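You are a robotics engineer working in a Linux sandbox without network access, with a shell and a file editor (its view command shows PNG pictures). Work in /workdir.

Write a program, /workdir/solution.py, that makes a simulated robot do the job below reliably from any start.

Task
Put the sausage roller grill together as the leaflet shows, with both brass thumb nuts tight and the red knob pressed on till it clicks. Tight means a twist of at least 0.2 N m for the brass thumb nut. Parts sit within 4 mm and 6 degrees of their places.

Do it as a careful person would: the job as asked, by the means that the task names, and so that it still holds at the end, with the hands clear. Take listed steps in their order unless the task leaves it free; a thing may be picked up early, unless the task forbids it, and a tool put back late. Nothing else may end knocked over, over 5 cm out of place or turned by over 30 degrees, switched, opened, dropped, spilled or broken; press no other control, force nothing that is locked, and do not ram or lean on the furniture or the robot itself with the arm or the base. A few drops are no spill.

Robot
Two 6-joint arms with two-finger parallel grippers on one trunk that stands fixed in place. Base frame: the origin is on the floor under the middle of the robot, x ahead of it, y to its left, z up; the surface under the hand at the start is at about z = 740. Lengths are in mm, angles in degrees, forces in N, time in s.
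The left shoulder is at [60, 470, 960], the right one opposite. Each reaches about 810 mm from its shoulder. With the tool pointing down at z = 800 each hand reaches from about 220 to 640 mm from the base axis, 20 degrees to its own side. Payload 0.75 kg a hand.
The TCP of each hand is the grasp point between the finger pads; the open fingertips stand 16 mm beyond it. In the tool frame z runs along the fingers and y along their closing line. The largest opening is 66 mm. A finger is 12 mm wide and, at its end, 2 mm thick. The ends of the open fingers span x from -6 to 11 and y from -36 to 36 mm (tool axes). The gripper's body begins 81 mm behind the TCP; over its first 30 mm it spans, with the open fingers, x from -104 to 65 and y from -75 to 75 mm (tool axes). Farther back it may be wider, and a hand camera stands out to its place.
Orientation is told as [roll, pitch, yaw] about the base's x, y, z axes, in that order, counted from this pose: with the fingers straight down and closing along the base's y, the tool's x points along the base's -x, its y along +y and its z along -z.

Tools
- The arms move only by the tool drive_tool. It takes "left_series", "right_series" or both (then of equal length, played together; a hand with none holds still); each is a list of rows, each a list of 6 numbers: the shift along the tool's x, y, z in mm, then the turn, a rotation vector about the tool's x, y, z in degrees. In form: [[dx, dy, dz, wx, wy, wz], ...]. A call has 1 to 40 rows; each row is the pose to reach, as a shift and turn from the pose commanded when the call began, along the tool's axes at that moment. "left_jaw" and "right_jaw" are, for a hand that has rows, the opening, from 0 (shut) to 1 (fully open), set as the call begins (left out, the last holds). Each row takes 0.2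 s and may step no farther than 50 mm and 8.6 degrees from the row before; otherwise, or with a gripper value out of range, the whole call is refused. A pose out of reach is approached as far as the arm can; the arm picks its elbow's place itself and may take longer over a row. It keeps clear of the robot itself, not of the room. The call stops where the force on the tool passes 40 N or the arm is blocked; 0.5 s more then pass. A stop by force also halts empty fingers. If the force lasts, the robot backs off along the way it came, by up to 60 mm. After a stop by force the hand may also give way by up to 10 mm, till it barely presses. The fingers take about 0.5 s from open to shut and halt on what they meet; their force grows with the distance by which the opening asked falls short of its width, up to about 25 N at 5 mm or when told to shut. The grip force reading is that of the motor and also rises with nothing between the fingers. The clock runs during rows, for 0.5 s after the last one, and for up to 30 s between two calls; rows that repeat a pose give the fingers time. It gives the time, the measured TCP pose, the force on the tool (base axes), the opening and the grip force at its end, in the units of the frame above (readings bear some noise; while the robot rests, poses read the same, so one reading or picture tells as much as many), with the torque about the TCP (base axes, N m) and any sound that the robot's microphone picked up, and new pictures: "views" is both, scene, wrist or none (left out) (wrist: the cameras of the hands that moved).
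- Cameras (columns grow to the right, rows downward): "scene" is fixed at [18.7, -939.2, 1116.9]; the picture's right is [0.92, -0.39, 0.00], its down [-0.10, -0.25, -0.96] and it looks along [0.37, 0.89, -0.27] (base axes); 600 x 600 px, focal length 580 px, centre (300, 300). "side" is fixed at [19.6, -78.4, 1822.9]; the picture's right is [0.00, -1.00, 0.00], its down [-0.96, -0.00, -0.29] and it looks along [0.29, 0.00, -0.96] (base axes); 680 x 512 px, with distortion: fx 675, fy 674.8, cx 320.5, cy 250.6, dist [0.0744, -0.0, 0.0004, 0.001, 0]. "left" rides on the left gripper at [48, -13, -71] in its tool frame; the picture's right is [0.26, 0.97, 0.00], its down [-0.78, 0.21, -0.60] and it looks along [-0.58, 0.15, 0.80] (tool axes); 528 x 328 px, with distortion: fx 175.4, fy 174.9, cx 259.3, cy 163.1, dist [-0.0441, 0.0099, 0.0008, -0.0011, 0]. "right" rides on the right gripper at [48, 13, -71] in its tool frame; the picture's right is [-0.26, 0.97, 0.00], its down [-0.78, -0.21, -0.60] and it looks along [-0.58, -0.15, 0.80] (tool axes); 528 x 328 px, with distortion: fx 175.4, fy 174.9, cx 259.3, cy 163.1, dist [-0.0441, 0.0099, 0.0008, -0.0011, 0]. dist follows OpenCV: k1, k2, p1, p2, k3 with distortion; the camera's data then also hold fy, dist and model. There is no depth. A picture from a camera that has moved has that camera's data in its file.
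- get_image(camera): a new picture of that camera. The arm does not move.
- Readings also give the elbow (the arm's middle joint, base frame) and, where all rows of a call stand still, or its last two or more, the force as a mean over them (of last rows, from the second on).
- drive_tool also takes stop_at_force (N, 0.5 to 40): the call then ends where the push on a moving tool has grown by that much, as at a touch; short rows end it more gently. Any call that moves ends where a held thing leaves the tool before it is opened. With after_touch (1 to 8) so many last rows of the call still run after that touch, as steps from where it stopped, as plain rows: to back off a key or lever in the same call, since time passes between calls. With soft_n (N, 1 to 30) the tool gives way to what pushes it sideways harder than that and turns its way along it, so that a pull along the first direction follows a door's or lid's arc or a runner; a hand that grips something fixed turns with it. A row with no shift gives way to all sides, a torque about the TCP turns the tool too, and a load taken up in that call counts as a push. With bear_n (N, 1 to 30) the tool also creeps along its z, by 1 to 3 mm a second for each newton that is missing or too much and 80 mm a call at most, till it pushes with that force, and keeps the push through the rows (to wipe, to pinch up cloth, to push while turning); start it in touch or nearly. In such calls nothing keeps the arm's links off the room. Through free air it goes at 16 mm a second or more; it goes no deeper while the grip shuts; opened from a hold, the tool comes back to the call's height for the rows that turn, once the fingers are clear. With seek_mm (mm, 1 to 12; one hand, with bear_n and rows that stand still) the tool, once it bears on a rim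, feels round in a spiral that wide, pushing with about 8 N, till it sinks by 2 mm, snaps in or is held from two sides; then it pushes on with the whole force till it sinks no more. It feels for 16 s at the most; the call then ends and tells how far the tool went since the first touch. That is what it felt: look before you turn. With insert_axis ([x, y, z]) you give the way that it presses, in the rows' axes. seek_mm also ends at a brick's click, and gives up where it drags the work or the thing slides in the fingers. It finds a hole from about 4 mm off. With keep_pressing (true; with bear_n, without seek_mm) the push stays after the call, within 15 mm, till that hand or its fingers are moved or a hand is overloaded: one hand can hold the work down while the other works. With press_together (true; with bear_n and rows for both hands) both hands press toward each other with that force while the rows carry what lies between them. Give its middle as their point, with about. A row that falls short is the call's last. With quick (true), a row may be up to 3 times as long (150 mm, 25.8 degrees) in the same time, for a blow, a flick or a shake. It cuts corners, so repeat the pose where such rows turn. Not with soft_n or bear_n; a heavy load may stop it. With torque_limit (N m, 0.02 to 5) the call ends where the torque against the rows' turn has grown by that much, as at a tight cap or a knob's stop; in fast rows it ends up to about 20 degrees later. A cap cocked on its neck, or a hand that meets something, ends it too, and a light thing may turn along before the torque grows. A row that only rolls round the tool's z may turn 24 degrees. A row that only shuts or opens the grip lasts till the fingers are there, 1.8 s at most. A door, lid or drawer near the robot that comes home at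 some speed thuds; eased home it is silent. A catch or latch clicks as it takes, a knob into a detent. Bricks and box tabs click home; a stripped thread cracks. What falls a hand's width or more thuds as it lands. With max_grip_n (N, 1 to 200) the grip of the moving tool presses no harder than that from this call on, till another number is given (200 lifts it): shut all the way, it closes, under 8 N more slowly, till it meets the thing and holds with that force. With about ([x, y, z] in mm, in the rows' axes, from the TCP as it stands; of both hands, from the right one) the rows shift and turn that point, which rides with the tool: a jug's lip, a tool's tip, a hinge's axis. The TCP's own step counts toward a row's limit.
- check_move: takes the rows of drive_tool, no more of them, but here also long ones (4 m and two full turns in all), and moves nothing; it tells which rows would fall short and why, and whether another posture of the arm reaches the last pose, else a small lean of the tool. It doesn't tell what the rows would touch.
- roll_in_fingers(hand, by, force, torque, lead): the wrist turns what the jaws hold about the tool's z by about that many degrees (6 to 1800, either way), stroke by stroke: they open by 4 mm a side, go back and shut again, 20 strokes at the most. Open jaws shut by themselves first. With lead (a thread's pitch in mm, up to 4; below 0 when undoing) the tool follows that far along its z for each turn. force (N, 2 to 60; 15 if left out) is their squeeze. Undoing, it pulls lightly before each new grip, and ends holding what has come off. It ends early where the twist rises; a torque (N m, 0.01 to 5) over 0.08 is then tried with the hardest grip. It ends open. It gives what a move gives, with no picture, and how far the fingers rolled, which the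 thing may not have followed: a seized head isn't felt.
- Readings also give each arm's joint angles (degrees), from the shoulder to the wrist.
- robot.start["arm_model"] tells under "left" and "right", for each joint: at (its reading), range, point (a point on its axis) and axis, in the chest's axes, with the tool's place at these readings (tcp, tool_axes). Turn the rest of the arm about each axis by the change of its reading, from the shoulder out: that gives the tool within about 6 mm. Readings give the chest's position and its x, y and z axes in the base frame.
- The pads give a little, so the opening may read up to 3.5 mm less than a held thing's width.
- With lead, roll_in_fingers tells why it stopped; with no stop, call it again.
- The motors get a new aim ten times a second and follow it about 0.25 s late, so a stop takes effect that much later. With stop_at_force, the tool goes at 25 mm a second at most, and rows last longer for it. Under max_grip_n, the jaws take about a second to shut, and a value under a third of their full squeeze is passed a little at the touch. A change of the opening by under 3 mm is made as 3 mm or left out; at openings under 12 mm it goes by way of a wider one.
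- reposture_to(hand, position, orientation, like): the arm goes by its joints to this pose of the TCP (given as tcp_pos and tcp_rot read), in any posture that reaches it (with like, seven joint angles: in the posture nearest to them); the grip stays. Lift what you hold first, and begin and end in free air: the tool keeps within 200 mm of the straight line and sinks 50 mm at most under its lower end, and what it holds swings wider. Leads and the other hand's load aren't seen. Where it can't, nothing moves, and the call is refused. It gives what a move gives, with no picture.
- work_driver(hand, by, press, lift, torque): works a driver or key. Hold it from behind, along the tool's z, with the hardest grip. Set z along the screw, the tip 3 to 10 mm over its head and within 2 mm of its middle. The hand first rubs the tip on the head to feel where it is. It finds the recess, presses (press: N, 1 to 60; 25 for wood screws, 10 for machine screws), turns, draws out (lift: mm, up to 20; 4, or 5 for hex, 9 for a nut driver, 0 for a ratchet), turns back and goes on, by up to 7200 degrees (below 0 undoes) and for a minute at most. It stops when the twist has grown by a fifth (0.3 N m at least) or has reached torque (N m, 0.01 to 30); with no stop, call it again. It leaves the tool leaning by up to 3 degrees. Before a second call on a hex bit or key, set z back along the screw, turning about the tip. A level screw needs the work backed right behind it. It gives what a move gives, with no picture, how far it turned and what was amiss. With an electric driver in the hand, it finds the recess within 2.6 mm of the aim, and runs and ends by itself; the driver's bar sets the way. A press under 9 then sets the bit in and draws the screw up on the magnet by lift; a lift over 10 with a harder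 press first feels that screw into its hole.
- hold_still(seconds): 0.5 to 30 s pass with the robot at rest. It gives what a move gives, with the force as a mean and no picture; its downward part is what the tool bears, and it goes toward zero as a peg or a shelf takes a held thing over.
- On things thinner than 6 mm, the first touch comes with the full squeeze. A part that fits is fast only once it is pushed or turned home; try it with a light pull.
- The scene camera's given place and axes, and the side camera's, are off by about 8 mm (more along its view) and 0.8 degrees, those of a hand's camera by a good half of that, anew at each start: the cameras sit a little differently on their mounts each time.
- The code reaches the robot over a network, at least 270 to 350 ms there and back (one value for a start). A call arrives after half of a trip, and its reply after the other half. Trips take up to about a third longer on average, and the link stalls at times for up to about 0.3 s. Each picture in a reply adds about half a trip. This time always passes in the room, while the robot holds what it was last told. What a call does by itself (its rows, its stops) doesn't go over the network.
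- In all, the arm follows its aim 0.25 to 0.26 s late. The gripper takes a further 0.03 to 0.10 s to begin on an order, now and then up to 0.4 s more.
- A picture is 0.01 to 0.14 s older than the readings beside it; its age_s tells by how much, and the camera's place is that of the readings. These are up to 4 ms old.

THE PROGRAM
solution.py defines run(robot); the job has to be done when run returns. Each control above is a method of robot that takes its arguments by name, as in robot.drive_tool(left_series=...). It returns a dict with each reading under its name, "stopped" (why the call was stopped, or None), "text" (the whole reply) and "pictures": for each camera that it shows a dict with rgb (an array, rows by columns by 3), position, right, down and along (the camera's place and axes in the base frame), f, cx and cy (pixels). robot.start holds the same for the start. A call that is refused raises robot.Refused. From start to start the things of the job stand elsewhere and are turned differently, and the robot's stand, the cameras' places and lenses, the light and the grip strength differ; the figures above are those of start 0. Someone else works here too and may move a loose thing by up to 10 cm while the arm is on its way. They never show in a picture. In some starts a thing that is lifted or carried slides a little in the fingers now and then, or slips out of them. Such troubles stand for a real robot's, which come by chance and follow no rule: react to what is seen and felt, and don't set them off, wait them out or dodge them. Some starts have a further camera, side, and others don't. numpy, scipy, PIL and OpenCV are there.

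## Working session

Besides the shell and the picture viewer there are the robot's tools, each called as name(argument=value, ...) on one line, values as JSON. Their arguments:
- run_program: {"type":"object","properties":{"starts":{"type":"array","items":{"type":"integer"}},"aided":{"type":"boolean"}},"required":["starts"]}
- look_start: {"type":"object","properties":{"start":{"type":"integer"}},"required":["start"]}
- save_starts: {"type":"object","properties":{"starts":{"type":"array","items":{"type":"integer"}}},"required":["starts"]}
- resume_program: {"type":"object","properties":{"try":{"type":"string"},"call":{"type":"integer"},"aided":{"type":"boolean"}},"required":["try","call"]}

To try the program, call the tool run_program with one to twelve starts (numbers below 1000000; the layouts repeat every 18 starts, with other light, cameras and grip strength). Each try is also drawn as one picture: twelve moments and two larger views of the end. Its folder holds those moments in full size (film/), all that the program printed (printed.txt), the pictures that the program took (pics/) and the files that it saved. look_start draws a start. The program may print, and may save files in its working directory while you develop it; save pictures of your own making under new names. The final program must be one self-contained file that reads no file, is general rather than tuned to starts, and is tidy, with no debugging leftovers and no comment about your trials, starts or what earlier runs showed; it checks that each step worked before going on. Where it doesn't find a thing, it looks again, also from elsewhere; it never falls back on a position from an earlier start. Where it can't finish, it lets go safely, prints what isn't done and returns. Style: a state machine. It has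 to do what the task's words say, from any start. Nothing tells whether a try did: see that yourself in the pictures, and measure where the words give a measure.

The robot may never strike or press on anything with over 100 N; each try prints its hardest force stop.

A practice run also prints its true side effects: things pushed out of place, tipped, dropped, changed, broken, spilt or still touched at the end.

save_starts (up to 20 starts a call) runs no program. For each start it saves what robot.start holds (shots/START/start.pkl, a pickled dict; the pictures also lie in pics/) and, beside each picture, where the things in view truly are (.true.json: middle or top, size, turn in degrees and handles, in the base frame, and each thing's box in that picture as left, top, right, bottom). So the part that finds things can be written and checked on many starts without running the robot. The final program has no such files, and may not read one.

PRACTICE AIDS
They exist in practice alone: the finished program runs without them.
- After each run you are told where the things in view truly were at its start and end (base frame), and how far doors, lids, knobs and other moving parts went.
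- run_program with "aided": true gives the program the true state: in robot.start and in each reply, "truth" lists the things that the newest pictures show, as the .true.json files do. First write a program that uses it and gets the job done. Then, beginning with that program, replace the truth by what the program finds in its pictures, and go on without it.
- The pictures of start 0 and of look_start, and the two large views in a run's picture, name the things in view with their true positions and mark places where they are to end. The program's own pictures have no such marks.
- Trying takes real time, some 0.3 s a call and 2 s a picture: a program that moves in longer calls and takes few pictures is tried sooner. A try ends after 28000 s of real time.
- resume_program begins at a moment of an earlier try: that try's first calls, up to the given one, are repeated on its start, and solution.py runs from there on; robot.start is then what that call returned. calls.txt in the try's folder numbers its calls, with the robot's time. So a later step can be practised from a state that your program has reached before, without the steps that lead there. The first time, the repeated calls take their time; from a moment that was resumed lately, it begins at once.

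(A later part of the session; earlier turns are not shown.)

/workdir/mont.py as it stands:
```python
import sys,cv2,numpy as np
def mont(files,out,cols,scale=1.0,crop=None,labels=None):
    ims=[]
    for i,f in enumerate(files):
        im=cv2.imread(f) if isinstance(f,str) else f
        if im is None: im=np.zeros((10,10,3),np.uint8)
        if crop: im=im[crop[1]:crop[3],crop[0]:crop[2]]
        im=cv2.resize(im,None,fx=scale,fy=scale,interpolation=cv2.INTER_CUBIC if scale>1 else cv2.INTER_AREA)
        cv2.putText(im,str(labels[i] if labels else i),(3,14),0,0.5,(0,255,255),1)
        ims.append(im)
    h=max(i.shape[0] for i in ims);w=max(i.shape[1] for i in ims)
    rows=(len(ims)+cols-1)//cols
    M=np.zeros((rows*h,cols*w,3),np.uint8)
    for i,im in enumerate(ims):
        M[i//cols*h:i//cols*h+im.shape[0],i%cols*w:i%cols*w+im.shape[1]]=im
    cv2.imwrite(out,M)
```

run_program(starts=[20016,20035,20054,20073,20092,20111,20130,20149,20168,20187,20206,20225])

```text
start 20016: the program ran to its end; ended at 1267 s after 664 calls; force stops 0; side effects: grill roller on the floor; picture: runs/043_start20016/film.png
truly, at the start (base frame, mm): roller grill body middle [412.0, -67.0, 818.0], turned 167.0 degrees; grease pan middle [448.0, -295.0, 762.0], turned -90.0 degrees; steel roller middle [295.0, 215.0, 774.0], turned -90.0 degrees; steel roller middle [353.0, 215.0, 774.0], turned -90.0 degrees; steel roller middle [411.0, 215.0, 774.0], turned -90.0 degrees; steel roller middle [469.0, 215.0, 774.0], turned -90.0 degrees; steel roller middle [527.0, 215.0, 774.0], turned -90.0 degrees; black keeper bar middle [450.0, -412.0, 757.0], turned -90.0 degrees; black keeper bar middle [450.0, -462.0, 757.0], turned -90.0 degrees; brass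 thumb nut middle [266.0, -227.0, 760.0], turned -48.0 degrees; brass thumb nut middle [272.0, -346.0, 760.0], turned 149.0 degrees; red heat knob middle [293.0, -439.0, 763.0], turned -131.0 degrees; roller cradle middle [410.0, 215.0, 764.0], turned -90.0 degrees; blue prep board middle [410.0, -60.0, 746.0], turned -90.0 degrees; roller grill leaflet middle [692.0, -14.0, 873.0], turned -88.0 degrees
truly, at the end (base frame, mm): roller grill body middle [412.0, -67.0, 818.0], turned 167.0 degrees; grease pan middle [448.0, -62.0, 808.0], turned 167.0 degrees; steel roller middle [50.0, 444.0, 13.0], turned 5.0 degrees; steel roller middle [438.0, -106.0, 836.0], turned 167.0 degrees; steel roller middle [451.0, -41.0, 836.0], turned -12.0 degrees; steel roller middle [460.0, -9.0, 836.0], turned 167.0 degrees; steel roller middle [445.0, -74.0, 836.0], turned 167.0 degrees; black keeper bar middle [450.0, -412.0, 757.0], turned -90.0 degrees; black keeper bar middle [450.0, -462.0, 757.0], turned -90.0 degrees; brass thumb nut middle [266.0, -227.0, 760.0], turned -48.0 degrees; brass thumb nut middle [272.0, -346.0, 760.0], turned 149.0 degrees; red heat knob middle [293.0, -439.0, 763.0], turned -131.0 degrees; roller cradle middle [410.0, 216.0, 764.0], turned -90.0 degrees
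Done: the pan
Done: roller 1
Done: roller 2
Done: roller 3
Done: roller 4
Trouble in fetch: stopped in row 5 (left hand): the held thing left the tool; the commanded pose is now the measured one
Trouble in recover: the roller was not found
Trouble in recover: the roller was not found
Trouble in recover: the roller was not found
Trouble in recover: the roller was not found
Trouble in recover: the roller was not found
Trouble in recover: the roller was not found
Trouble in recover: the roller was not found
Not done: roller 5, bar 1, bar 2, nut 1, nut 2, the knob

start 20035: the program ran to its end; ended at 1190 s after 522 calls; force stops 0; side effects: none; picture: runs/043_start20035/film.png
truly, at the start (base frame, mm): roller grill body middle [520.0, -61.0, 818.0], turned -90.0 degrees; grease pan middle [548.0, -295.0, 762.0], turned -90.0 degrees; steel roller middle [395.0, 215.0, 774.0], turned -90.0 degrees; steel roller middle [453.0, 215.0, 774.0], turned -90.0 degrees; steel roller middle [511.0, 215.0, 774.0], turned -90.0 degrees; steel roller middle [569.0, 215.0, 774.0], turned -90.0 degrees; steel roller middle [627.0, 215.0, 774.0], turned -90.0 degrees; black keeper bar middle [550.0, -412.0, 757.0], turned -90.0 degrees; black keeper bar middle [550.0, -462.0, 757.0], turned -90.0 degrees; brass thumb nut middle [362.0, -126.0, 760.0], turned 179.0 degrees; brass thumb nut middle [366.0, -383.0, 760.0], turned -99.0 degrees; red heat knob middle [370.0, -442.0, 763.0], turned -14.0 degrees; blue prep board middle [510.0, -60.0, 746.0], turned -90.0 degrees; roller cradle middle [510.0, 215.0, 764.0], turned -90.0 degrees
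truly, at the end (base frame, mm): roller grill body middle [520.0, -60.0, 818.0], turned -90.0 degrees; grease pan middle [506.0, -28.0, 808.0], turned -91.0 degrees; steel roller middle [488.0, -29.0, 836.0], turned -90.0 degrees; steel roller middle [520.0, -27.0, 836.0], turned -90.0 degrees; steel roller middle [553.0, -29.0, 836.0], turned -90.0 degrees; steel roller middle [586.0, -27.0, 836.0], turned -90.0 degrees; steel roller middle [453.0, -29.0, 836.0], turned -90.0 degrees; black keeper bar middle [521.0, -112.0, 865.0], turned -90.0 degrees; black keeper bar middle [521.0, 58.0, 865.0], turned 90.0 degrees; brass thumb nut middle [430.0, -113.0, 879.0], turned 155.0 degrees; brass thumb nut middle [430.0, 57.0, 879.0], turned 0.0 degrees; red heat knob middle [475.0, -155.0, 826.0], turned 85.0 degrees; roller cradle middle [510.0, 215.0, 764.0], turned -90.0 degrees
Done: the pan
Done: roller 1
Done: roller 2
Done: roller 3
Done: roller 4
Done: roller 5
Done: bar 1
Done: bar 2
Trouble in fetch: the nut has been moved
Done: nut 1
Done: nut 2
Done: the knob
The grill is put together.

start 20054: the program ran to its end; ended at 1848 s after 982 calls; force stops 1, the hardest at 40 N; side effects: none; picture: runs/043_start20054/film.png
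truly, at the start (base frame, mm): roller grill body middle [470.0, -111.0, 818.0], turned -90.0 degrees; grease pan middle [498.0, -345.0, 762.0], turned -90.0 degrees; steel roller middle [345.0, 165.0, 774.0], turned -90.0 degrees; steel roller middle [403.0, 165.0, 774.0], turned -90.0 degrees; steel roller middle [461.0, 165.0, 774.0], turned -90.0 degrees; steel roller middle [519.0, 165.0, 774.0], turned -90.0 degrees; steel roller middle [577.0, 165.0, 774.0], turned -90.0 degrees; black keeper bar middle [500.0, -462.0, 757.0], turned -90.0 degrees; black keeper bar middle [500.0, -512.0, 757.0], turned -90.0 degrees; brass thumb nut middle [290.0, -43.0, 752.0], turned -127.0 degrees; brass thumb nut middle [317.0, -406.0, 760.0], turned 131.0 degrees; red heat knob middle [348.0, -477.0, 763.0], turned -113.0 degrees; blue prep board middle [460.0, -110.0, 746.0], turned -90.0 degrees; roller cradle middle [460.0, 165.0, 764.0], turned -90.0 degrees
truly, at the end (base frame, mm): roller grill body middle [471.0, -110.0, 818.0], turned -90.0 degrees; grease pan middle [458.0, -76.0, 808.0], turned -90.0 degrees; steel roller middle [438.0, -77.0, 836.0], turned -90.0 degrees; steel roller middle [471.0, -76.0, 836.0], turned -90.0 degrees; steel roller middle [504.0, -76.0, 836.0], turned -90.0 degrees; steel roller middle [537.0, -77.0, 836.0], turned -90.0 degrees; steel roller middle [405.0, -76.0, 836.0], turned -90.0 degrees; black keeper bar middle [470.0, -161.0, 865.0], turned -90.0 degrees; black keeper bar middle [472.0, 8.0, 865.0], turned 90.0 degrees; brass thumb nut middle [290.0, -43.0, 751.0], turned -128.0 degrees; brass thumb nut middle [317.0, -405.0, 760.0], turned 131.0 degrees; red heat knob middle [348.0, -476.0, 763.0], turned -113.0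 degrees; roller cradle middle [459.0, 166.0, 764.0], turned -90.0 degrees; blue prep board middle [461.0, -109.0, 746.0], turned -90.0 degrees
Trouble in take_stock: the nut was not found
Trouble in take_stock: the nut was not found
Trouble in fetch: the pan has been moved
Done: the pan
Done: roller 1
Done: roller 2
Done: roller 3
Done: roller 4
Done: roller 5
Done: bar 1
Trouble in fit: stopped in row 20 (right hand): the force on the tool passed its limit at 40 N (the readings are from after the stop); the commanded pose is now the measured one
Done: bar 2
Trouble in fetch: the nut was not found
Trouble in recover: the nut was not found
Trouble in recover: the nut was not found
Trouble in recover: the nut was not found
Trouble in recover: the nut was not found
Trouble in recover: the nut was not found
Trouble in recover: the nut was not found
Trouble in recover: the nut was not found
Not done: nut 1, nut 2, the knob

start 20073: the program ran to its end; ended at 1138 s after 504 calls; force stops 0; side effects: none; picture: runs/043_start20073/film.png
truly, at the start (base frame, mm): roller grill body middle [466.0, -63.0, 818.0], turned -91.0 degrees; grease pan middle [490.0, -298.0, 762.0], turned -91.0 degrees; steel roller middle [345.0, 215.0, 774.0], turned -91.0 degrees; steel roller middle [403.0, 214.0, 774.0], turned -91.0 degrees; steel roller middle [461.0, 213.0, 774.0], turned -91.0 degrees; steel roller middle [519.0, 212.0, 774.0], turned -91.0 degrees; steel roller middle [577.0, 211.0, 774.0], turned -91.0 degrees; black keeper bar middle [450.0, -419.0, 757.0], turned 87.0 degrees; black keeper bar middle [489.0, -465.0, 757.0], turned -91.0 degrees; brass thumb nut middle [282.0, -82.0, 753.0], turned 88.0 degrees; brass thumb nut middle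 [333.0, -320.0, 760.0], turned -91.0 degrees; red heat knob middle [331.0, -369.0, 763.0], turned -16.0 degrees; blue prep board middle [456.0, -62.0, 746.0], turned -91.0 degrees; roller cradle middle [460.0, 213.0, 764.0], turned -91.0 degrees
truly, at the end (base frame, mm): roller grill body middle [466.0, -63.0, 818.0], turned -91.0 degrees; grease pan middle [452.0, -32.0, 808.0], turned -91.0 degrees; steel roller middle [434.0, -30.0, 836.0], turned -91.0 degrees; steel roller middle [467.0, -29.0, 836.0], turned -91.0 degrees; steel roller middle [499.0, -32.0, 836.0], turned -91.0 degrees; steel roller middle [533.0, -32.0, 836.0], turned -91.0 degrees; steel roller middle [401.0, -31.0, 836.0], turned -91.0 degrees; black keeper bar middle [464.0, -115.0, 865.0], turned 89.0 degrees; black keeper bar middle [468.0, 54.0, 865.0], turned -91.0 degrees; brass thumb nut middle [375.0, -114.0, 879.0], turned 158.0 degrees; brass thumb nut middle [378.0, 56.0, 879.0], turned -144.0 degrees; red heat knob middle [419.0, -157.0, 826.0], turned 64.0 degrees; roller cradle middle [462.0, 212.0, 764.0], turned -91.0 degrees
Done: the pan
Done: roller 1
Done: roller 2
Done: roller 3
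Done: roller 4
Done: roller 5
Done: bar 1
Done: bar 2
Done: nut 1
Done: nut 2
Done: the knob
The grill is put together.

start 20092: the program ran to its end; ended at 1246 s after 588 calls; force stops 0; side effects: none; picture: runs/043_start20092/film.png
truly, at the start (base frame, mm): roller grill body middle [461.0, -111.0, 818.0], turned -90.0 degrees; grease pan middle [489.0, -346.0, 762.0], turned -90.0 degrees; steel roller middle [337.0, 165.0, 774.0], turned -90.0 degrees; steel roller middle [395.0, 165.0, 774.0], turned -90.0 degrees; steel roller middle [453.0, 164.0, 774.0], turned -90.0 degrees; steel roller middle [511.0, 164.0, 774.0], turned -90.0 degrees; steel roller middle [569.0, 164.0, 774.0], turned -90.0 degrees; black keeper bar middle [599.0, -468.0, 757.0], turned -94.0 degrees; black keeper bar middle [490.0, -513.0, 757.0], turned -90.0 degrees; brass thumb nut middle [308.0, -251.0, 760.0], turned -76.0 degrees; brass thumb nut middle [352.0, -363.0, 760.0], turned 82.0 degrees; red heat knob middle [338.0, -499.0, 763.0], turned -147.0 degrees; roller cradle middle [452.0, 164.0, 764.0], turned -90.0 degrees; blue prep board middle [451.0, -111.0, 746.0], turned -90.0 degrees
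truly, at the end (base frame, mm): roller grill body middle [461.0, -111.0, 818.0], turned -90.0 degrees; grease pan middle [448.0, -80.0, 808.0], turned -90.0 degrees; steel roller middle [429.0, -80.0, 836.0], turned 90.0 degrees; steel roller middle [462.0, -79.0, 836.0], turned -90.0 degrees; steel roller middle [494.0, -80.0, 836.0], turned -90.0 degrees; steel roller middle [528.0, -78.0, 836.0], turned -90.0 degrees; steel roller middle [394.0, -79.0, 836.0], turned -90.0 degrees; black keeper bar middle [460.0, -164.0, 865.0], turned -90.0 degrees; black keeper bar middle [462.0, 6.0, 865.0], turned 90.0 degrees; brass thumb nut middle [371.0, -164.0, 879.0], turned -68.0 degrees; brass thumb nut middle [371.0, 6.0, 879.0], turned 28.0 degrees; red heat knob middle [416.0, -206.0, 826.0], turned -38.0 degrees; roller cradle middle [451.0, 164.0, 764.0], turned -90.0 degrees; blue prep board middle [451.0, -111.0, 746.0], turned -90.0 degrees
Done: the pan
Done: roller 1
Done: roller 2
Done: roller 3
Done: roller 4
Done: roller 5
Done: bar 1
Done: bar 2
Done: nut 1
Done: nut 2
Done: the knob
The grill is put together.

start 20111: the program ran to its end; ended at 1010 s after 460 calls; force stops 0; side effects: none; picture: runs/043_start20111/film.png
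truly, at the start (base frame, mm): roller grill body middle [420.0, -61.0, 818.0], turned -90.0 degrees; grease pan middle [448.0, -295.0, 762.0], turned -90.0 degrees; steel roller middle [295.0, 215.0, 774.0], turned -90.0 degrees; steel roller middle [353.0, 215.0, 774.0], turned -90.0 degrees; steel roller middle [411.0, 215.0, 774.0], turned -90.0 degrees; steel roller middle [469.0, 215.0, 774.0], turned -90.0 degrees; steel roller middle [527.0, 215.0, 774.0], turned -90.0 degrees; black keeper bar middle [450.0, -412.0, 757.0], turned -90.0 degrees; black keeper bar middle [450.0, -462.0, 757.0], turned -90.0 degrees; brass thumb nut middle [270.0, -159.0, 760.0], turned -76.0 degrees; brass thumb nut middle [292.0, -320.0, 760.0], turned -90.0 degrees; red heat knob middle [312.0, -415.0, 763.0], turned -120.0 degrees; blue prep board middle [410.0, -60.0, 746.0], turned -90.0 degrees; roller grill leaflet middle [698.0, -105.0, 873.0], turned -92.0 degrees; roller cradle middle [410.0, 215.0, 764.0], turned -90.0 degrees
truly, at the end (base frame, mm): roller grill body middle [420.0, -60.0, 818.0], turned -90.0 degrees; grease pan middle [407.0, -26.0, 808.0], turned -90.0 degrees; steel roller middle [388.0, -28.0, 836.0], turned -90.0 degrees; steel roller middle [421.0, -28.0, 836.0], turned -90.0 degrees; steel roller middle [454.0, -29.0, 836.0], turned -90.0 degrees; steel roller middle [487.0, -29.0, 836.0], turned -90.0 degrees; steel roller middle [355.0, -29.0, 836.0], turned -90.0 degrees; black keeper bar middle [421.0, -112.0, 865.0], turned -90.0 degrees; black keeper bar middle [421.0, 58.0, 865.0], turned 90.0 degrees; brass thumb nut middle [330.0, -113.0, 879.0], turned -37.0 degrees; brass thumb nut middle [330.0, 57.0, 879.0], turned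 -20.0 degrees; red heat knob middle [375.0, -155.0, 826.0], turned -31.0 degrees; roller cradle middle [411.0, 215.0, 764.0], turned -90.0 degrees
Done: the pan
Done: roller 1
Done: roller 2
Done: roller 3
Done: roller 4
Done: roller 5
Trouble in fit: stopped in row 5 (right hand): the held thing left the tool; the commanded pose is now the measured one
Done: bar 1
Done: bar 2
Done: nut 1
Done: nut 2
Done: the knob
The grill is put together.

start 20130: the program ran to its end; ended at 1207 s after 527 calls; force stops 0; side effects: none; picture: runs/043_start20130/film.png
truly, at the start (base frame, mm): roller grill body middle [468.0, -72.0, 818.0], turned -90.0 degrees; grease pan middle [498.0, -295.0, 762.0], turned -90.0 degrees; steel roller middle [345.0, 215.0, 774.0], turned -90.0 degrees; steel roller middle [403.0, 215.0, 774.0], turned -90.0 degrees; steel roller middle [461.0, 215.0, 774.0], turned -90.0 degrees; steel roller middle [519.0, 215.0, 774.0], turned -90.0 degrees; steel roller middle [577.0, 215.0, 774.0], turned -90.0 degrees; black keeper bar middle [500.0, -412.0, 757.0], turned -90.0 degrees; black keeper bar middle [500.0, -462.0, 757.0], turned -90.0 degrees; brass thumb nut middle [322.0, -138.0, 760.0], turned -174.0 degrees; brass thumb nut middle [341.0, -343.0, 760.0], turned -19.0 degrees; red heat knob middle [345.0, -438.0, 763.0], turned 130.0 degrees; blue prep board middle [460.0, -60.0, 746.0], turned -90.0 degrees; roller cradle middle [460.0, 215.0, 764.0], turned -90.0 degrees
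truly, at the end (base frame, mm): roller grill body middle [468.0, -72.0, 818.0], turned -90.0 degrees; grease pan middle [454.0, -40.0, 808.0], turned -90.0 degrees; steel roller middle [435.0, -41.0, 836.0], turned -90.0 degrees; steel roller middle [468.0, -40.0, 836.0], turned -90.0 degrees; steel roller middle [501.0, -41.0, 836.0], turned -90.0 degrees; steel roller middle [534.0, -39.0, 836.0], turned -90.0 degrees; steel roller middle [402.0, -38.0, 836.0], turned -90.0 degrees; black keeper bar middle [468.0, -125.0, 865.0], turned -90.0 degrees; black keeper bar middle [469.0, 45.0, 865.0], turned -90.0 degrees; brass thumb nut middle [378.0, -124.0, 879.0], turned -108.0 degrees; brass thumb nut middle [378.0, 46.0, 879.0], turned 98.0 degrees; red heat knob middle [423.0, -166.0, 826.0], turned -135.0 degrees; roller cradle middle [459.0, 215.0, 764.0], turned -89.0 degrees
Trouble in fit: stopped in row 1 (right hand): the held thing left the tool; the commanded pose is now the measured one
Done: the pan
Trouble in fit: the roller lies too badly in the fingers
Done: roller 1
Done: roller 2
Done: roller 3
Done: roller 4
Done: roller 5
Done: bar 1
Done: bar 2
Done: nut 1
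Done: nut 2
Done: the knob
The grill is put together.

start 20149: the program ran to its end; ended at 1161 s after 508 calls; force stops 0; side effects: none; picture: runs/043_start20149/film.png
truly, at the start (base frame, mm): roller grill body middle [520.0, -61.0, 818.0], turned -90.0 degrees; grease pan middle [548.0, -295.0, 762.0], turned -90.0 degrees; steel roller middle [395.0, 215.0, 774.0], turned -90.0 degrees; steel roller middle [453.0, 215.0, 774.0], turned -90.0 degrees; steel roller middle [511.0, 215.0, 774.0], turned -90.0 degrees; steel roller middle [569.0, 215.0, 774.0], turned -90.0 degrees; steel roller middle [627.0, 215.0, 774.0], turned -90.0 degrees; black keeper bar middle [550.0, -412.0, 757.0], turned -90.0 degrees; black keeper bar middle [560.0, -458.0, 757.0], turned -100.0 degrees; brass thumb nut middle [384.0, -515.0, 754.0], turned -1.0 degrees; brass thumb nut middle [400.0, -335.0, 760.0], turned -63.0 degrees; red heat knob middle [412.0, -413.0, 763.0], turned 171.0 degrees; roller cradle middle [510.0, 215.0, 764.0], turned -90.0 degrees; blue prep board middle [510.0, -60.0, 746.0], turned -90.0 degrees
truly, at the end (base frame, mm): roller grill body middle [520.0, -61.0, 818.0], turned -90.0 degrees; grease pan middle [506.0, -29.0, 808.0], turned -90.0 degrees; steel roller middle [486.0, -29.0, 836.0], turned 90.0 degrees; steel roller middle [520.0, -28.0, 836.0], turned -90.0 degrees; steel roller middle [553.0, -27.0, 836.0], turned -90.0 degrees; steel roller middle [586.0, -28.0, 836.0], turned -90.0 degrees; steel roller middle [453.0, -27.0, 836.0], turned -90.0 degrees; black keeper bar middle [519.0, -112.0, 865.0], turned -90.0 degrees; black keeper bar middle [520.0, 57.0, 865.0], turned 90.0 degrees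; brass thumb nut middle [430.0, 57.0, 879.0], turned -173.0 degrees; brass thumb nut middle [430.0, -113.0, 879.0], turned 40.0 degrees; red heat knob middle [475.0, -155.0, 826.0], turned -97.0 degrees; roller cradle middle [510.0, 215.0, 764.0], turned -90.0 degrees
Done: the pan
Done: roller 1
Done: roller 2
Done: roller 3
Done: roller 4
Done: roller 5
Done: bar 1
Done: bar 2
Done: nut 1
Done: nut 2
Done: the knob
The grill is put together.

start 20168: the program ran to its end; ended at 1101 s after 485 calls; force stops 0; side effects: none; picture: runs/043_start20168/film.png
truly, at the start (base frame, mm): roller grill body middle [468.0, -99.0, 818.0], turned -90.0 degrees; grease pan middle [497.0, -333.0, 762.0], turned -90.0 degrees; steel roller middle [341.0, 176.0, 774.0], turned -90.0 degrees; steel roller middle [399.0, 176.0, 774.0], turned -90.0 degrees; steel roller middle [457.0, 176.0, 774.0], turned -90.0 degrees; steel roller middle [515.0, 177.0, 774.0], turned -90.0 degrees; steel roller middle [573.0, 177.0, 774.0], turned -90.0 degrees; black keeper bar middle [500.0, -450.0, 757.0], turned -90.0 degrees; black keeper bar middle [500.0, -500.0, 757.0], turned -90.0 degrees; brass thumb nut middle [305.0, -124.0, 760.0], turned -12.0 degrees; brass thumb nut middle [349.0, -380.0, 760.0], turned 51.0 degrees; red heat knob middle [325.0, -507.0, 763.0], turned 36.0 degrees; roller cradle middle [457.0, 176.0, 764.0], turned -90.0 degrees; blue prep board middle [458.0, -99.0, 746.0], turned -90.0 degrees
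truly, at the end (base frame, mm): roller grill body middle [468.0, -99.0, 818.0], turned -90.0 degrees; grease pan middle [455.0, -65.0, 808.0], turned -90.0 degrees; steel roller middle [436.0, -66.0, 836.0], turned 90.0 degrees; steel roller middle [468.0, -66.0, 836.0], turned -90.0 degrees; steel roller middle [500.0, -65.0, 836.0], turned -90.0 degrees; steel roller middle [534.0, -67.0, 836.0], turned -90.0 degrees; steel roller middle [401.0, -66.0, 836.0], turned -90.0 degrees; black keeper bar middle [469.0, -151.0, 865.0], turned -90.0 degrees; black keeper bar middle [468.0, 19.0, 865.0], turned 90.0 degrees; brass thumb nut middle [378.0, -152.0, 879.0], turned -40.0 degrees; brass thumb nut middle [377.0, 18.0, 879.0], turned -2.0 degrees; red heat knob middle [424.0, -194.0, 826.0], turned 146.0 degrees; roller cradle middle [455.0, 177.0, 764.0], turned -89.0 degrees; blue prep board middle [458.0, -98.0, 746.0], turned -90.0 degrees
Done: the pan
Done: roller 1
Done: roller 2
Done: roller 3
Done: roller 4
Done: roller 5
Done: bar 1
Done: bar 2
Done: nut 1
Done: nut 2
Done: the knob
The grill is put together.

start 20187: the program ran to its end; ended at 1373 s after 651 calls; force stops 0; side effects: none; picture: runs/043_start20187/film.png
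truly, at the start (base frame, mm): roller grill body middle [520.0, -11.0, 818.0], turned -90.0 degrees; grease pan middle [548.0, -245.0, 762.0], turned -90.0 degrees; steel roller middle [395.0, 265.0, 774.0], turned -90.0 degrees; steel roller middle [453.0, 265.0, 774.0], turned -90.0 degrees; steel roller middle [511.0, 265.0, 774.0], turned -90.0 degrees; steel roller middle [569.0, 265.0, 774.0], turned -90.0 degrees; steel roller middle [627.0, 265.0, 774.0], turned -90.0 degrees; black keeper bar middle [550.0, -362.0, 757.0], turned -90.0 degrees; black keeper bar middle [550.0, -412.0, 757.0], turned -90.0 degrees; brass thumb nut middle [377.0, -103.0, 760.0], turned -84.0 degrees; brass thumb nut middle [374.0, -342.0, 760.0], turned -152.0 degrees; red heat knob middle [407.0, -406.0, 763.0], turned -86.0 degrees; blue prep board middle [510.0, -10.0, 746.0], turned -90.0 degrees; roller cradle middle [510.0, 265.0, 764.0], turned -90.0 degrees
truly, at the end (base frame, mm): roller grill body middle [522.0, -11.0, 818.0], turned -90.0 degrees; grease pan middle [509.0, 21.0, 808.0], turned -90.0 degrees; steel roller middle [489.0, 21.0, 836.0], turned -90.0 degrees; steel roller middle [522.0, 21.0, 836.0], turned -90.0 degrees; steel roller middle [555.0, 23.0, 836.0], turned -90.0 degrees; steel roller middle [588.0, 21.0, 836.0], turned -90.0 degrees; steel roller middle [456.0, 22.0, 836.0], turned -90.0 degrees; black keeper bar middle [523.0, -63.0, 865.0], turned 90.0 degrees; black keeper bar middle [523.0, 106.0, 865.0], turned 90.0 degrees; brass thumb nut middle [432.0, -63.0, 879.0], turned -46.0 degrees; brass thumb nut middle [432.0, 107.0, 879.0], turned -47.0 degrees; red heat knob middle [477.0, -105.0, 826.0], turned -7.0 degrees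; roller cradle middle [511.0, 265.0, 764.0], turned -90.0 degrees
Done: the pan
Done: roller 1
Done: roller 2
Done: roller 3
Done: roller 4
Done: roller 5
Trouble in fit: the bar would not go in
Done: bar 1
Done: bar 2
Done: nut 1
Trouble in fetch: the nut is no longer between the fingers
Done: nut 2
Done: the knob
The grill is put together.

start 20206: the program ran to its end; ended at 1802 s after 891 calls; force stops 0; side effects: none; picture: runs/043_start20206/film.png
truly, at the start (base frame, mm): roller grill body middle [533.0, -95.0, 818.0], turned 80.0 degrees; grease pan middle [549.0, -346.0, 762.0], turned -90.0 degrees; steel roller middle [392.0, 163.0, 774.0], turned -90.0 degrees; steel roller middle [450.0, 163.0, 774.0], turned -90.0 degrees; steel roller middle [508.0, 164.0, 774.0], turned -90.0 degrees; steel roller middle [566.0, 164.0, 774.0], turned -90.0 degrees; steel roller middle [624.0, 165.0, 774.0], turned -90.0 degrees; black keeper bar middle [552.0, -463.0, 757.0], turned -90.0 degrees; black keeper bar middle [553.0, -513.0, 757.0], turned -90.0 degrees; brass thumb nut middle [381.0, 9.0, 760.0], turned 5.0 degrees; brass thumb nut middle [405.0, -506.0, 760.0], turned -64.0 degrees; red heat knob middle [390.0, -377.0, 763.0], turned 43.0 degrees; blue prep board middle [509.0, -111.0, 746.0], turned -90.0 degrees; roller cradle middle [507.0, 164.0, 764.0], turned -90.0 degrees
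truly, at the end (base frame, mm): roller grill body middle [534.0, -95.0, 818.0], turned 80.0 degrees; grease pan middle [542.0, -129.0, 808.0], turned 80.0 degrees; steel roller middle [497.0, -120.0, 836.0], turned 80.0 degrees; steel roller middle [529.0, -127.0, 836.0], turned -100.0 degrees; steel roller middle [561.0, -133.0, 836.0], turned -100.0 degrees; steel roller middle [594.0, -140.0, 836.0], turned -100.0 degrees; steel roller middle [463.0, -114.0, 836.0], turned 80.0 degrees; black keeper bar middle [542.0, -44.0, 865.0], turned -100.0 degrees; black keeper bar middle [514.0, -210.0, 865.0], turned -100.0 degrees; brass thumb nut middle [632.0, -60.0, 879.0], turned -38.0 degrees; brass thumb nut middle [602.0, -227.0, 879.0], turned -80.0 degrees; red heat knob middle [595.0, -10.0, 826.0], turned 92.0 degrees; roller cradle middle [508.0, 164.0, 764.0], turned -89.0 degrees
Done: the pan
Done: roller 1
Done: roller 2
Done: roller 3
Done: roller 4
Done: roller 5
Trouble in fetch: the bar is no longer between the fingers
Done: bar 1
Done: bar 2
Done: nut 1
Done: nut 2
Done: the knob
The grill is put together.

start 20225: the program ran to its end; ended at 1401 s after 642 calls; force stops 0; side effects: none; picture: runs/043_start20225/film.png
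truly, at the start (base frame, mm): roller grill body middle [438.0, -54.0, 818.0], turned 26.0 degrees; grease pan middle [498.0, -295.0, 762.0], turned -90.0 degrees; steel roller middle [345.0, 215.0, 774.0], turned -90.0 degrees; steel roller middle [403.0, 215.0, 774.0], turned -90.0 degrees; steel roller middle [461.0, 215.0, 774.0], turned -90.0 degrees; steel roller middle [519.0, 215.0, 774.0], turned -90.0 degrees; steel roller middle [577.0, 215.0, 774.0], turned -90.0 degrees; black keeper bar middle [500.0, -412.0, 757.0], turned -90.0 degrees; black keeper bar middle [491.0, -463.0, 757.0], turned -90.0 degrees; brass thumb nut middle [320.0, -235.0, 760.0], turned -142.0 degrees; brass thumb nut middle [342.0, -320.0, 760.0], turned -90.0 degrees; red heat knob middle [345.0, -395.0, 763.0], turned -90.0 degrees; roller cradle middle [460.0, 215.0, 764.0], turned -90.0 degrees; blue prep board middle [460.0, -60.0, 746.0], turned -90.0 degrees
truly, at the end (base frame, mm): roller grill body middle [438.0, -55.0, 818.0], turned 25.0 degrees; grease pan middle [415.0, -80.0, 808.0], turned 25.0 degrees; steel roller middle [395.0, -38.0, 836.0], turned 25.0 degrees; steel roller middle [382.0, -8.0, 836.0], turned 25.0 degrees; steel roller middle [408.0, -68.0, 836.0], turned -155.0 degrees; steel roller middle [423.0, -98.0, 836.0], turned -155.0 degrees; steel roller middle [436.0, -128.0, 836.0], turned 25.0 degrees; black keeper bar middle [485.0, -33.0, 865.0], turned -155.0 degrees; black keeper bar middle [332.0, -105.0, 865.0], turned 26.0 degrees; brass thumb nut middle [524.0, -114.0, 879.0], turned -126.0 degrees; brass thumb nut middle [370.0, -186.0, 879.0], turned -100.0 degrees; red heat knob middle [543.0, -55.0, 826.0], turned 17.0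 degrees; roller cradle middle [460.0, 215.0, 764.0], turned -90.0 degrees
Done: the pan
Done: roller 1
Done: roller 2
Done: roller 3
Done: roller 4
Done: roller 5
Done: bar 1
Done: bar 2
Done: nut 1
Done: nut 2
Trouble in fit: the knob lies too badly in the fingers
Done: the knob
The grill is put together.
```

View /workdir/runs/043_start20016/film.png

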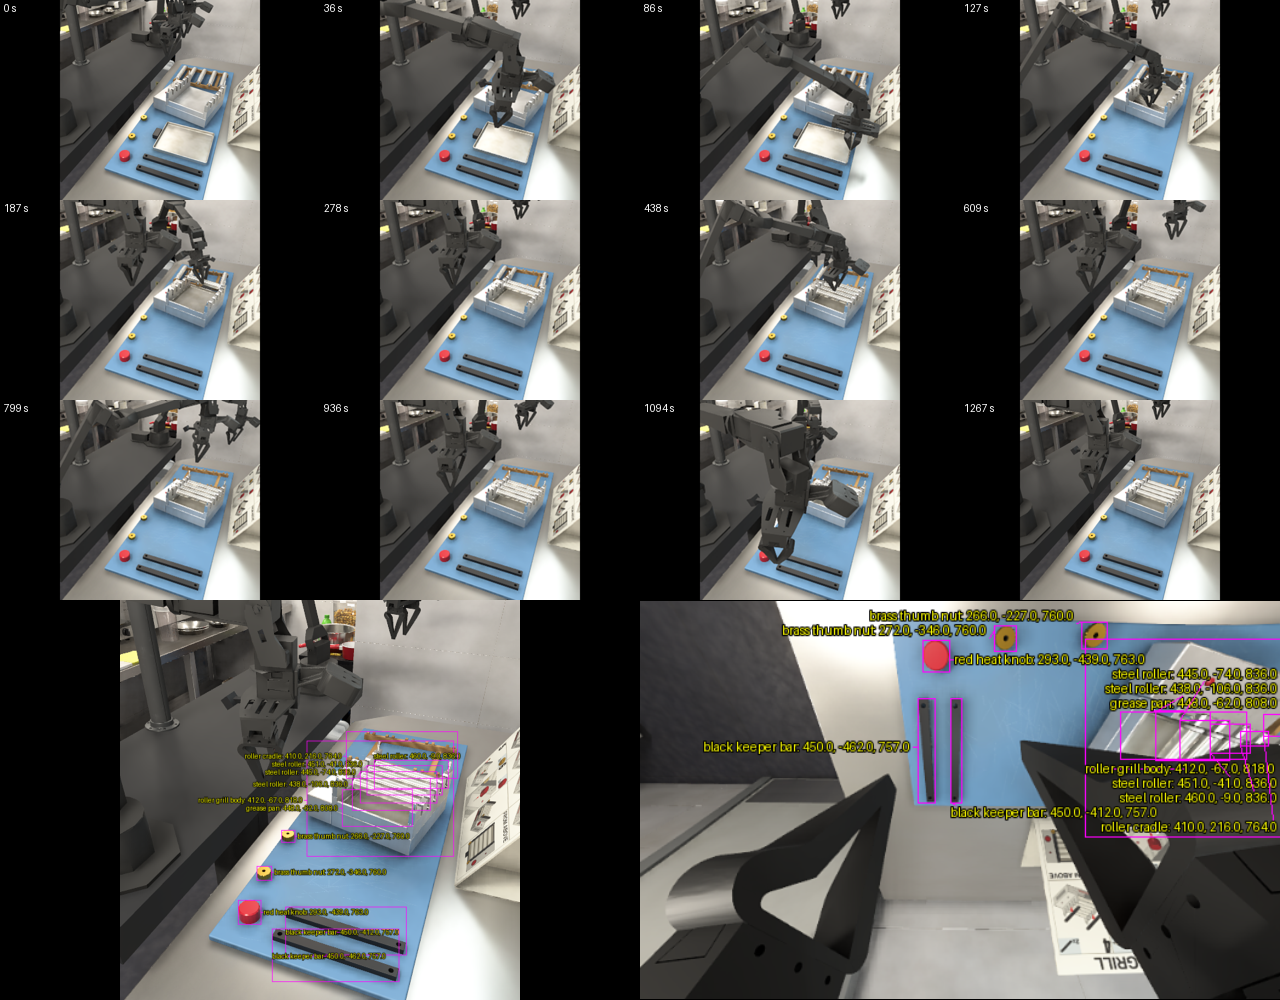

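```bash
cd /workdir; cat dev/pp.py; cat dev/calls.py; ls runs/043_start20016 ; ls runs/043_start20016/pics | wc -l; grep -n "left the tool" runs/043_start20016/calls.txt | cut -c1-300; head -5 runs/043_start20016/calls.txt | cut -c1-300
```

```text
# pp.py run cols scale picnumber...  (program pictures of a built run; next picture at or after each number)
import sys,glob,re;sys.path.insert(0,'/workdir')
from mont import mont
fs=sorted(glob.glob(f'/workdir/runs/{sys.argv[1]}*/pics/*.png'),key=lambda f:int(f.split('/')[-1].split('_')[0]));num=[int(f.split('/')[-1].split('_')[0]) for f in fs]
sel=[]
for a in sys.argv[4:]:
    if '-' in a: lo,hi=map(int,a.split('-'));sel+=[i for i,n in enumerate(num) if lo<=n<=hi]
    else: sel.append(next(i for i,n in enumerate(num) if n>=int(a)))
mont([fs[i] for i in sel],'/workdir/tmp/a.png',int(sys.argv[2]),float(sys.argv[3]),labels=[fs[i].split('/')[-1][:-4] for i in sel])
# usage: calls.py run from to  -> readings per call
from env import *
L=load(glob.glob(f'/workdir/runs/{sys.argv[1]}*/log.pkl')[0])
class R: start=L[0][2]
arms={h:Arm(R,h,[]) for h in('left','right')}
f=lambda v,n=1:' '.join(f'{x:.{n}f}' for x in v)
for i in range(int(sys.argv[2]),int(sys.argv[3])+1):
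    n,k,r=L[i]
    if n=='get_image': print(i,'pic',k['camera']);continue
    h='left' if 'left_series' in k else 'right';A=arms[h];A.take(r);rows=k[h+'_series']
    print(i,h[0],len(rows),'row',f(rows[-1]),'| p',f(A.reading[:3,3]),'| q',f(A.joints),'| F',f(A.force),'| w',A.opening,{a:b for a,b in k.items() if 'series' not in a and 'jaw' not in a} or '',(r['stopped'] or '')[:70])
calls.txt
film
film.png
pics
printed.txt
solution.py
530
1 4.9 s drive_tool
2 6.6 s drive_tool
3 7.0 s get_image
4 10.7 s drive_tool
5 11.0 s get_image
```

```bash
cd /workdir && ls runs/043_start20016/pics/*.png | xargs -n1 basename | tr '\n' ' ' | cut -c1-3000; echo; awk '$2>400 && $2<520' runs/043_start20016/calls.txt | tr '\n' ';'
```

```text
000_left.png 000_right.png 000_scene.png 000_side.png 004_right.png 006_left.png 009_left.png 013_right.png 015_right.png 019_right.png 021_right.png 024_right.png 026_right.png 029_right.png 032_right.png 035_right.png 038_right.png 040_right.png 050_right.png 053_right.png 060_right.png 065_right.png 068_right.png 078_right.png 081_right.png 090_right.png 093_left.png 095_left.png 102_left.png 106_left.png 109_left.png 112_left.png 117_left.png 120_left.png 122_left.png 127_left.png 132_left.png 134_right.png 136_right.png 143_right.png 147_right.png 151_right.png 153_right.png 160_right.png 164_left.png 166_left.png 170_left.png 175_left.png 177_right.png 179_right.png 188_right.png 192_right.png 196_right.png 198_right.png 204_right.png 207_left.png 209_left.png 214_left.png 218_left.png 221_right.png 223_right.png 228_right.png 231_right.png 235_right.png 237_right.png 242_right.png 245_left.png 247_left.png 251_left.png 262_right.png 265_left.png 267_left.png 270_left.png 272_left.png 274_left.png 276_left.png 278_right.png 280_right.png 282_right.png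 284_right.png 287_right.png 289_right.png 291_right.png 293_left.png 295_left.png 297_left.png 299_left.png 301_left.png 304_left.png 306_right.png 308_right.png 310_right.png 312_right.png 314_right.png 316_right.png 318_right.png 321_right.png 329_right.png 332_left.png 334_left.png 336_left.png 338_left.png 341_left.png 343_left.png 345_right.png 347_right.png 349_right.png 351_right.png 353_right.png 355_right.png 357_right.png 359_left.png 361_left.png 364_left.png 366_left.png 368_left.png 370_left.png 372_right.png 374_right.png 376_right.png 378_right.png 380_right.png 383_right.png 385_right.png 387_right.png 395_right.png 398_left.png 400_left.png 402_left.png 405_left.png 407_left.png 409_left.png 411_right.png 413_right.png 415_right.png 417_right.png 419_right.png 421_right.png 423_right.png 425_left.png 427_left.png 430_left.png 432_left.png 434_left.png 436_left.png 438_right.png 440_right.png 442_right.png 444_right.png 446_right.png 448_right.png 450_right.png 453_right.png 461_right.png 464_left.png 466_left.png 468_left.png 470_left.png 472_left.png 474_left.png 476_right.png 479_right.png 481_right.png 483_right.png 485_right.png 487_right.png 489_right.png 491_left.png 493_left.png 495_left.png 497_left.png 499_left.png 501_left.png 503_right.png 506_right.png 508_right.png 510_right.png 512_right.png 514_right.png 516_right.png 518_right.png 526_right.png 529_left.png 532_left.png 534_left.png 536_left.png 538_left.png 540_left.png 542_right.png 544_right.png 546_right.png 548_right.png 550_right.png 552_right.png 554_right.png 556_left.png 558_left.png 560_left.png 562_left.png 565_left.png 567_left.png 569_right.png 571_right.png 573_right.png 575_right.png 577_right.png 579_right.png 581_right.png 583_right.png 592_right.png 595_left.png 597_left.png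 599_left.png 601_left.png 603_left.png 605_left.png 607_right.png 609_right.png 611_right.png 613_right.png 615_right.pn

192 400.2 s get_image;193 403.5 s drive_tool;194 410.4 s drive_tool;195 410.8 s get_image;196 412.5 s drive_tool;197 413.8 s drive_tool;198 414.2 s get_image;199 420.2 s drive_tool;200 420.6 s get_image;201 423.3 s drive_tool;202 425.8 s drive_tool;203 427.5 s drive_tool;204 428.9 s drive_tool;205 429.3 s get_image;206 438.1 s drive_tool;207 438.4 s get_image;208 440.3 s drive_tool;209 440.6 s get_image;210 442.4 s drive_tool;211 444.3 s drive_tool;212 445.7 s drive_tool;213 446.2 s get_image;214 453.4 s drive_tool;215 455.9 s drive_tool;216 457.4 s drive_tool;217 458.9 s drive_tool;218 460.6 s drive_tool;219 462.3 s drive_tool;220 463.8 s drive_tool;221 467.1 s drive_tool;222 474.6 s drive_tool;223 474.9 s get_image;224 480.2 s drive_tool;225 482.6 s drive_tool;226 483.0 s get_image;227 485.5 s drive_tool;228 485.8 s get_image;229 488.8 s drive_tool;230 489.2 s get_image;231 492.2 s drive_tool;232 492.6 s get_image;233 496.4 s drive_tool;234 496.8 s get_image;235 500.5 s drive_tool;236 500.9 s get_image;237 505.0 s drive_tool;238 505.3 s get_image;239 507.8 s drive_tool;240 508.1 s get_image;241 511.0 s drive_tool;242 511.4 s get_image;243 514.3 s drive_tool;244 514.6 s get_image;245 516.9 s drive_tool;246 517.3 s get_image;
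```

```bash
cd /workdir && python dev/pp.py 043_start20016 3 0.9 245 247 251 262 265 267 270 272 274
```

```text
(no output)
```

View /workdir/tmp/a.png

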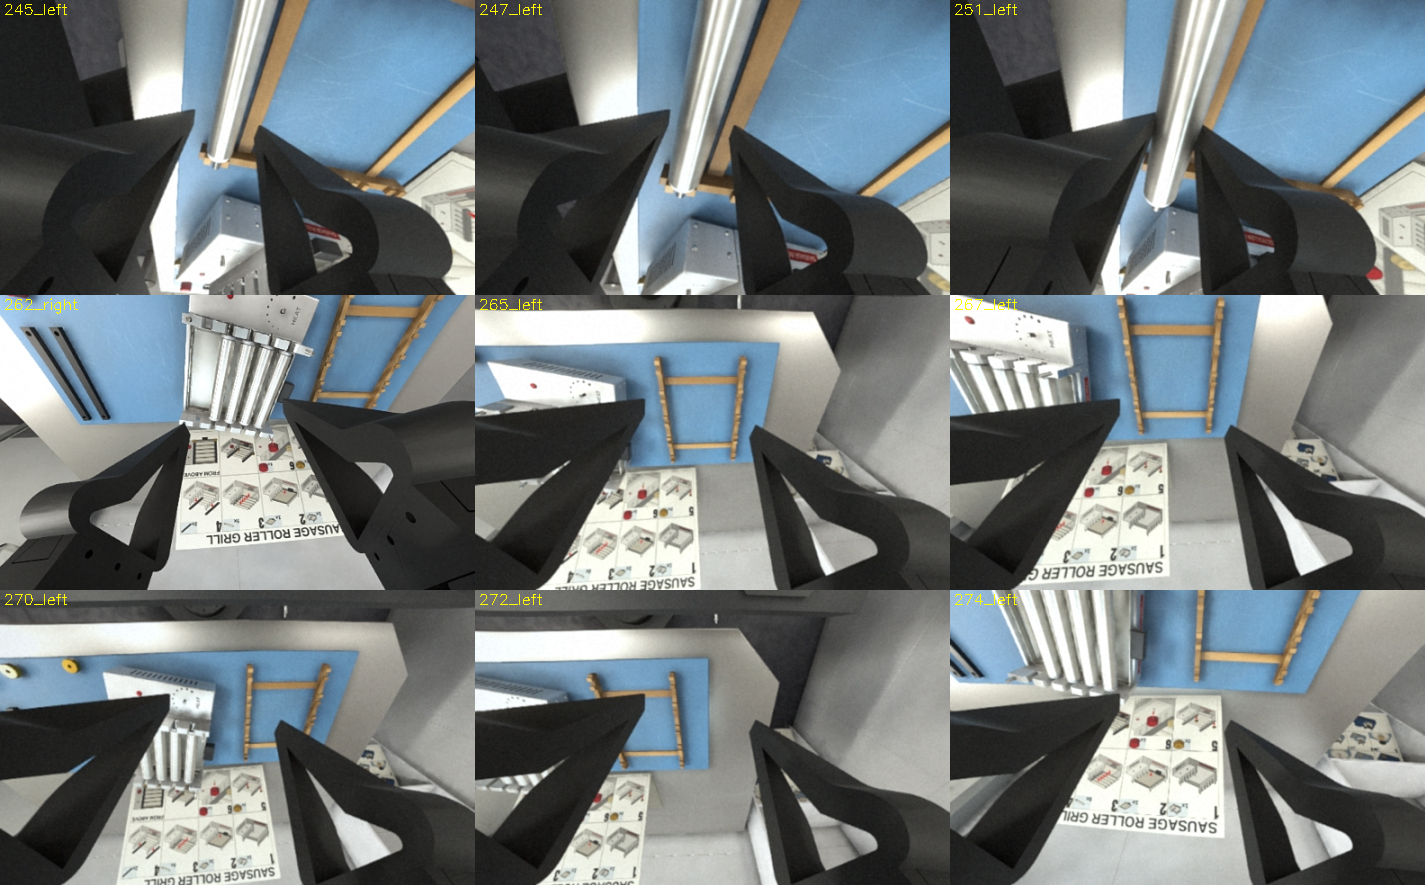

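```bash
cd /workdir && ls runs/043_start20054/pics/*.png | xargs -n1 basename | sed 's/.png//;s/_left/l/;s/_right/r/' | tr '\n' ' ' | cut -c1-3200; python dev/pp.py 043_start20054 4 0.7 0-44
```

```text
000l 000r 000_scene 000_side 004r 007l 009l 013r 016r 018r 021r 024r 026r 029r 031r 034r 038l 040r 043r 045r 050r 053r 056r 058r 061l 064r 066l 069r 073l 075r 077r 080r 084r 086r 089r 091r 094l 096r 099l 1001r 1004l 1006r 1008r 1010r 1012r 1014r 1016r 1018r 1020l 1023r 1025r 1027l 1029r 1031l 1033r 1035r 1037r 1039r 108r 112l 115r 119l 121r 123r 126r 129r 132r 134r 136r 138l 141r 143l 146r 149l 151r 153r 157r 159r 161r 164r 166r 169r 171l 173r 175l 184r 187r 195r 198r 200r 202r 206r 208r 214r 217r 219r 225r 227r 233r 238l 240l 246l 252l 254r 256r 261r 265r 267r 269r 274r 278l 280l 284l 288l 290r 292r 298r 302r 304r 306r 312r 315l 317l 322l 324l 328l 330l 335l 337l 339l 343l 346l 349l 351l 356l 358l 361l 366l 368l 370l 372l 375l 377l 382l 385r 387r 392r 395r 398r 400r 406r 412r 417r 419r 421r 424r 426r 428r 433r 437r 440r 442r 447r 449r 451r 454r 455r 456r 458r 461r 464r 465r 466r 473r 478r 480r 482r 485r 487r 491r 494r 499r 501r 503r 509r 510r 511r 514r 516r 520r 523r 525r 527r 529r 531l 534r 536r 539l 541r 543l 545r 547r 549r 551r 553r 555r 557r 559l 562r 564r 566l 569r 571l 573r 575r 577r 585r 587r 589r 591r 593r 595l 598r 600r 602l 605r 607l 609r 611r 613r 615r 617r 619r 621r 623l 626r 628r 630l 632r 634l 637r 639r 641r 643r 651r 653r 655r 657r 659r 661l 664r 666r 668l 670r 672l 674r 677r 679r 681r 683r 685r 687r 689l 692r 694r 696l 698r 700l 702r 704r 706r 708r 717r 719r 721r 723r 725r 727l 730r 732r 734l 736r 738l 740r 742r 744r 746r 748r 750r 752r 754l 758r 760r 762l 764r 766l 768r 770r 772r 774r 782r 784r 786r 788r 790r 792l 795r 797r 799l 802r 804l 806r 808r 810r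 812r 814r 816r 818r 820l 823r 825r 827l 829r 831l 833r 835r 837r 839r 847r 850r 852r 854r 856r 858l 861r 863r 865l 867r 869l 871r 873r 875r 877r 879r 881r 883r 885l 888r 890r 892l 895r 897l 899r 901r 903r 905r 913r 915r 917r 919r 921r 923r 925l 928r 930r 932l 934r 936l 938r 940r 942r 944r 946r 949r 951r 953l 956r 958r 960l 962r 964l 966r 968r 970r 972r 980r 982r 984r 986r 988r 990r 992l 995r 997r 999l 
```

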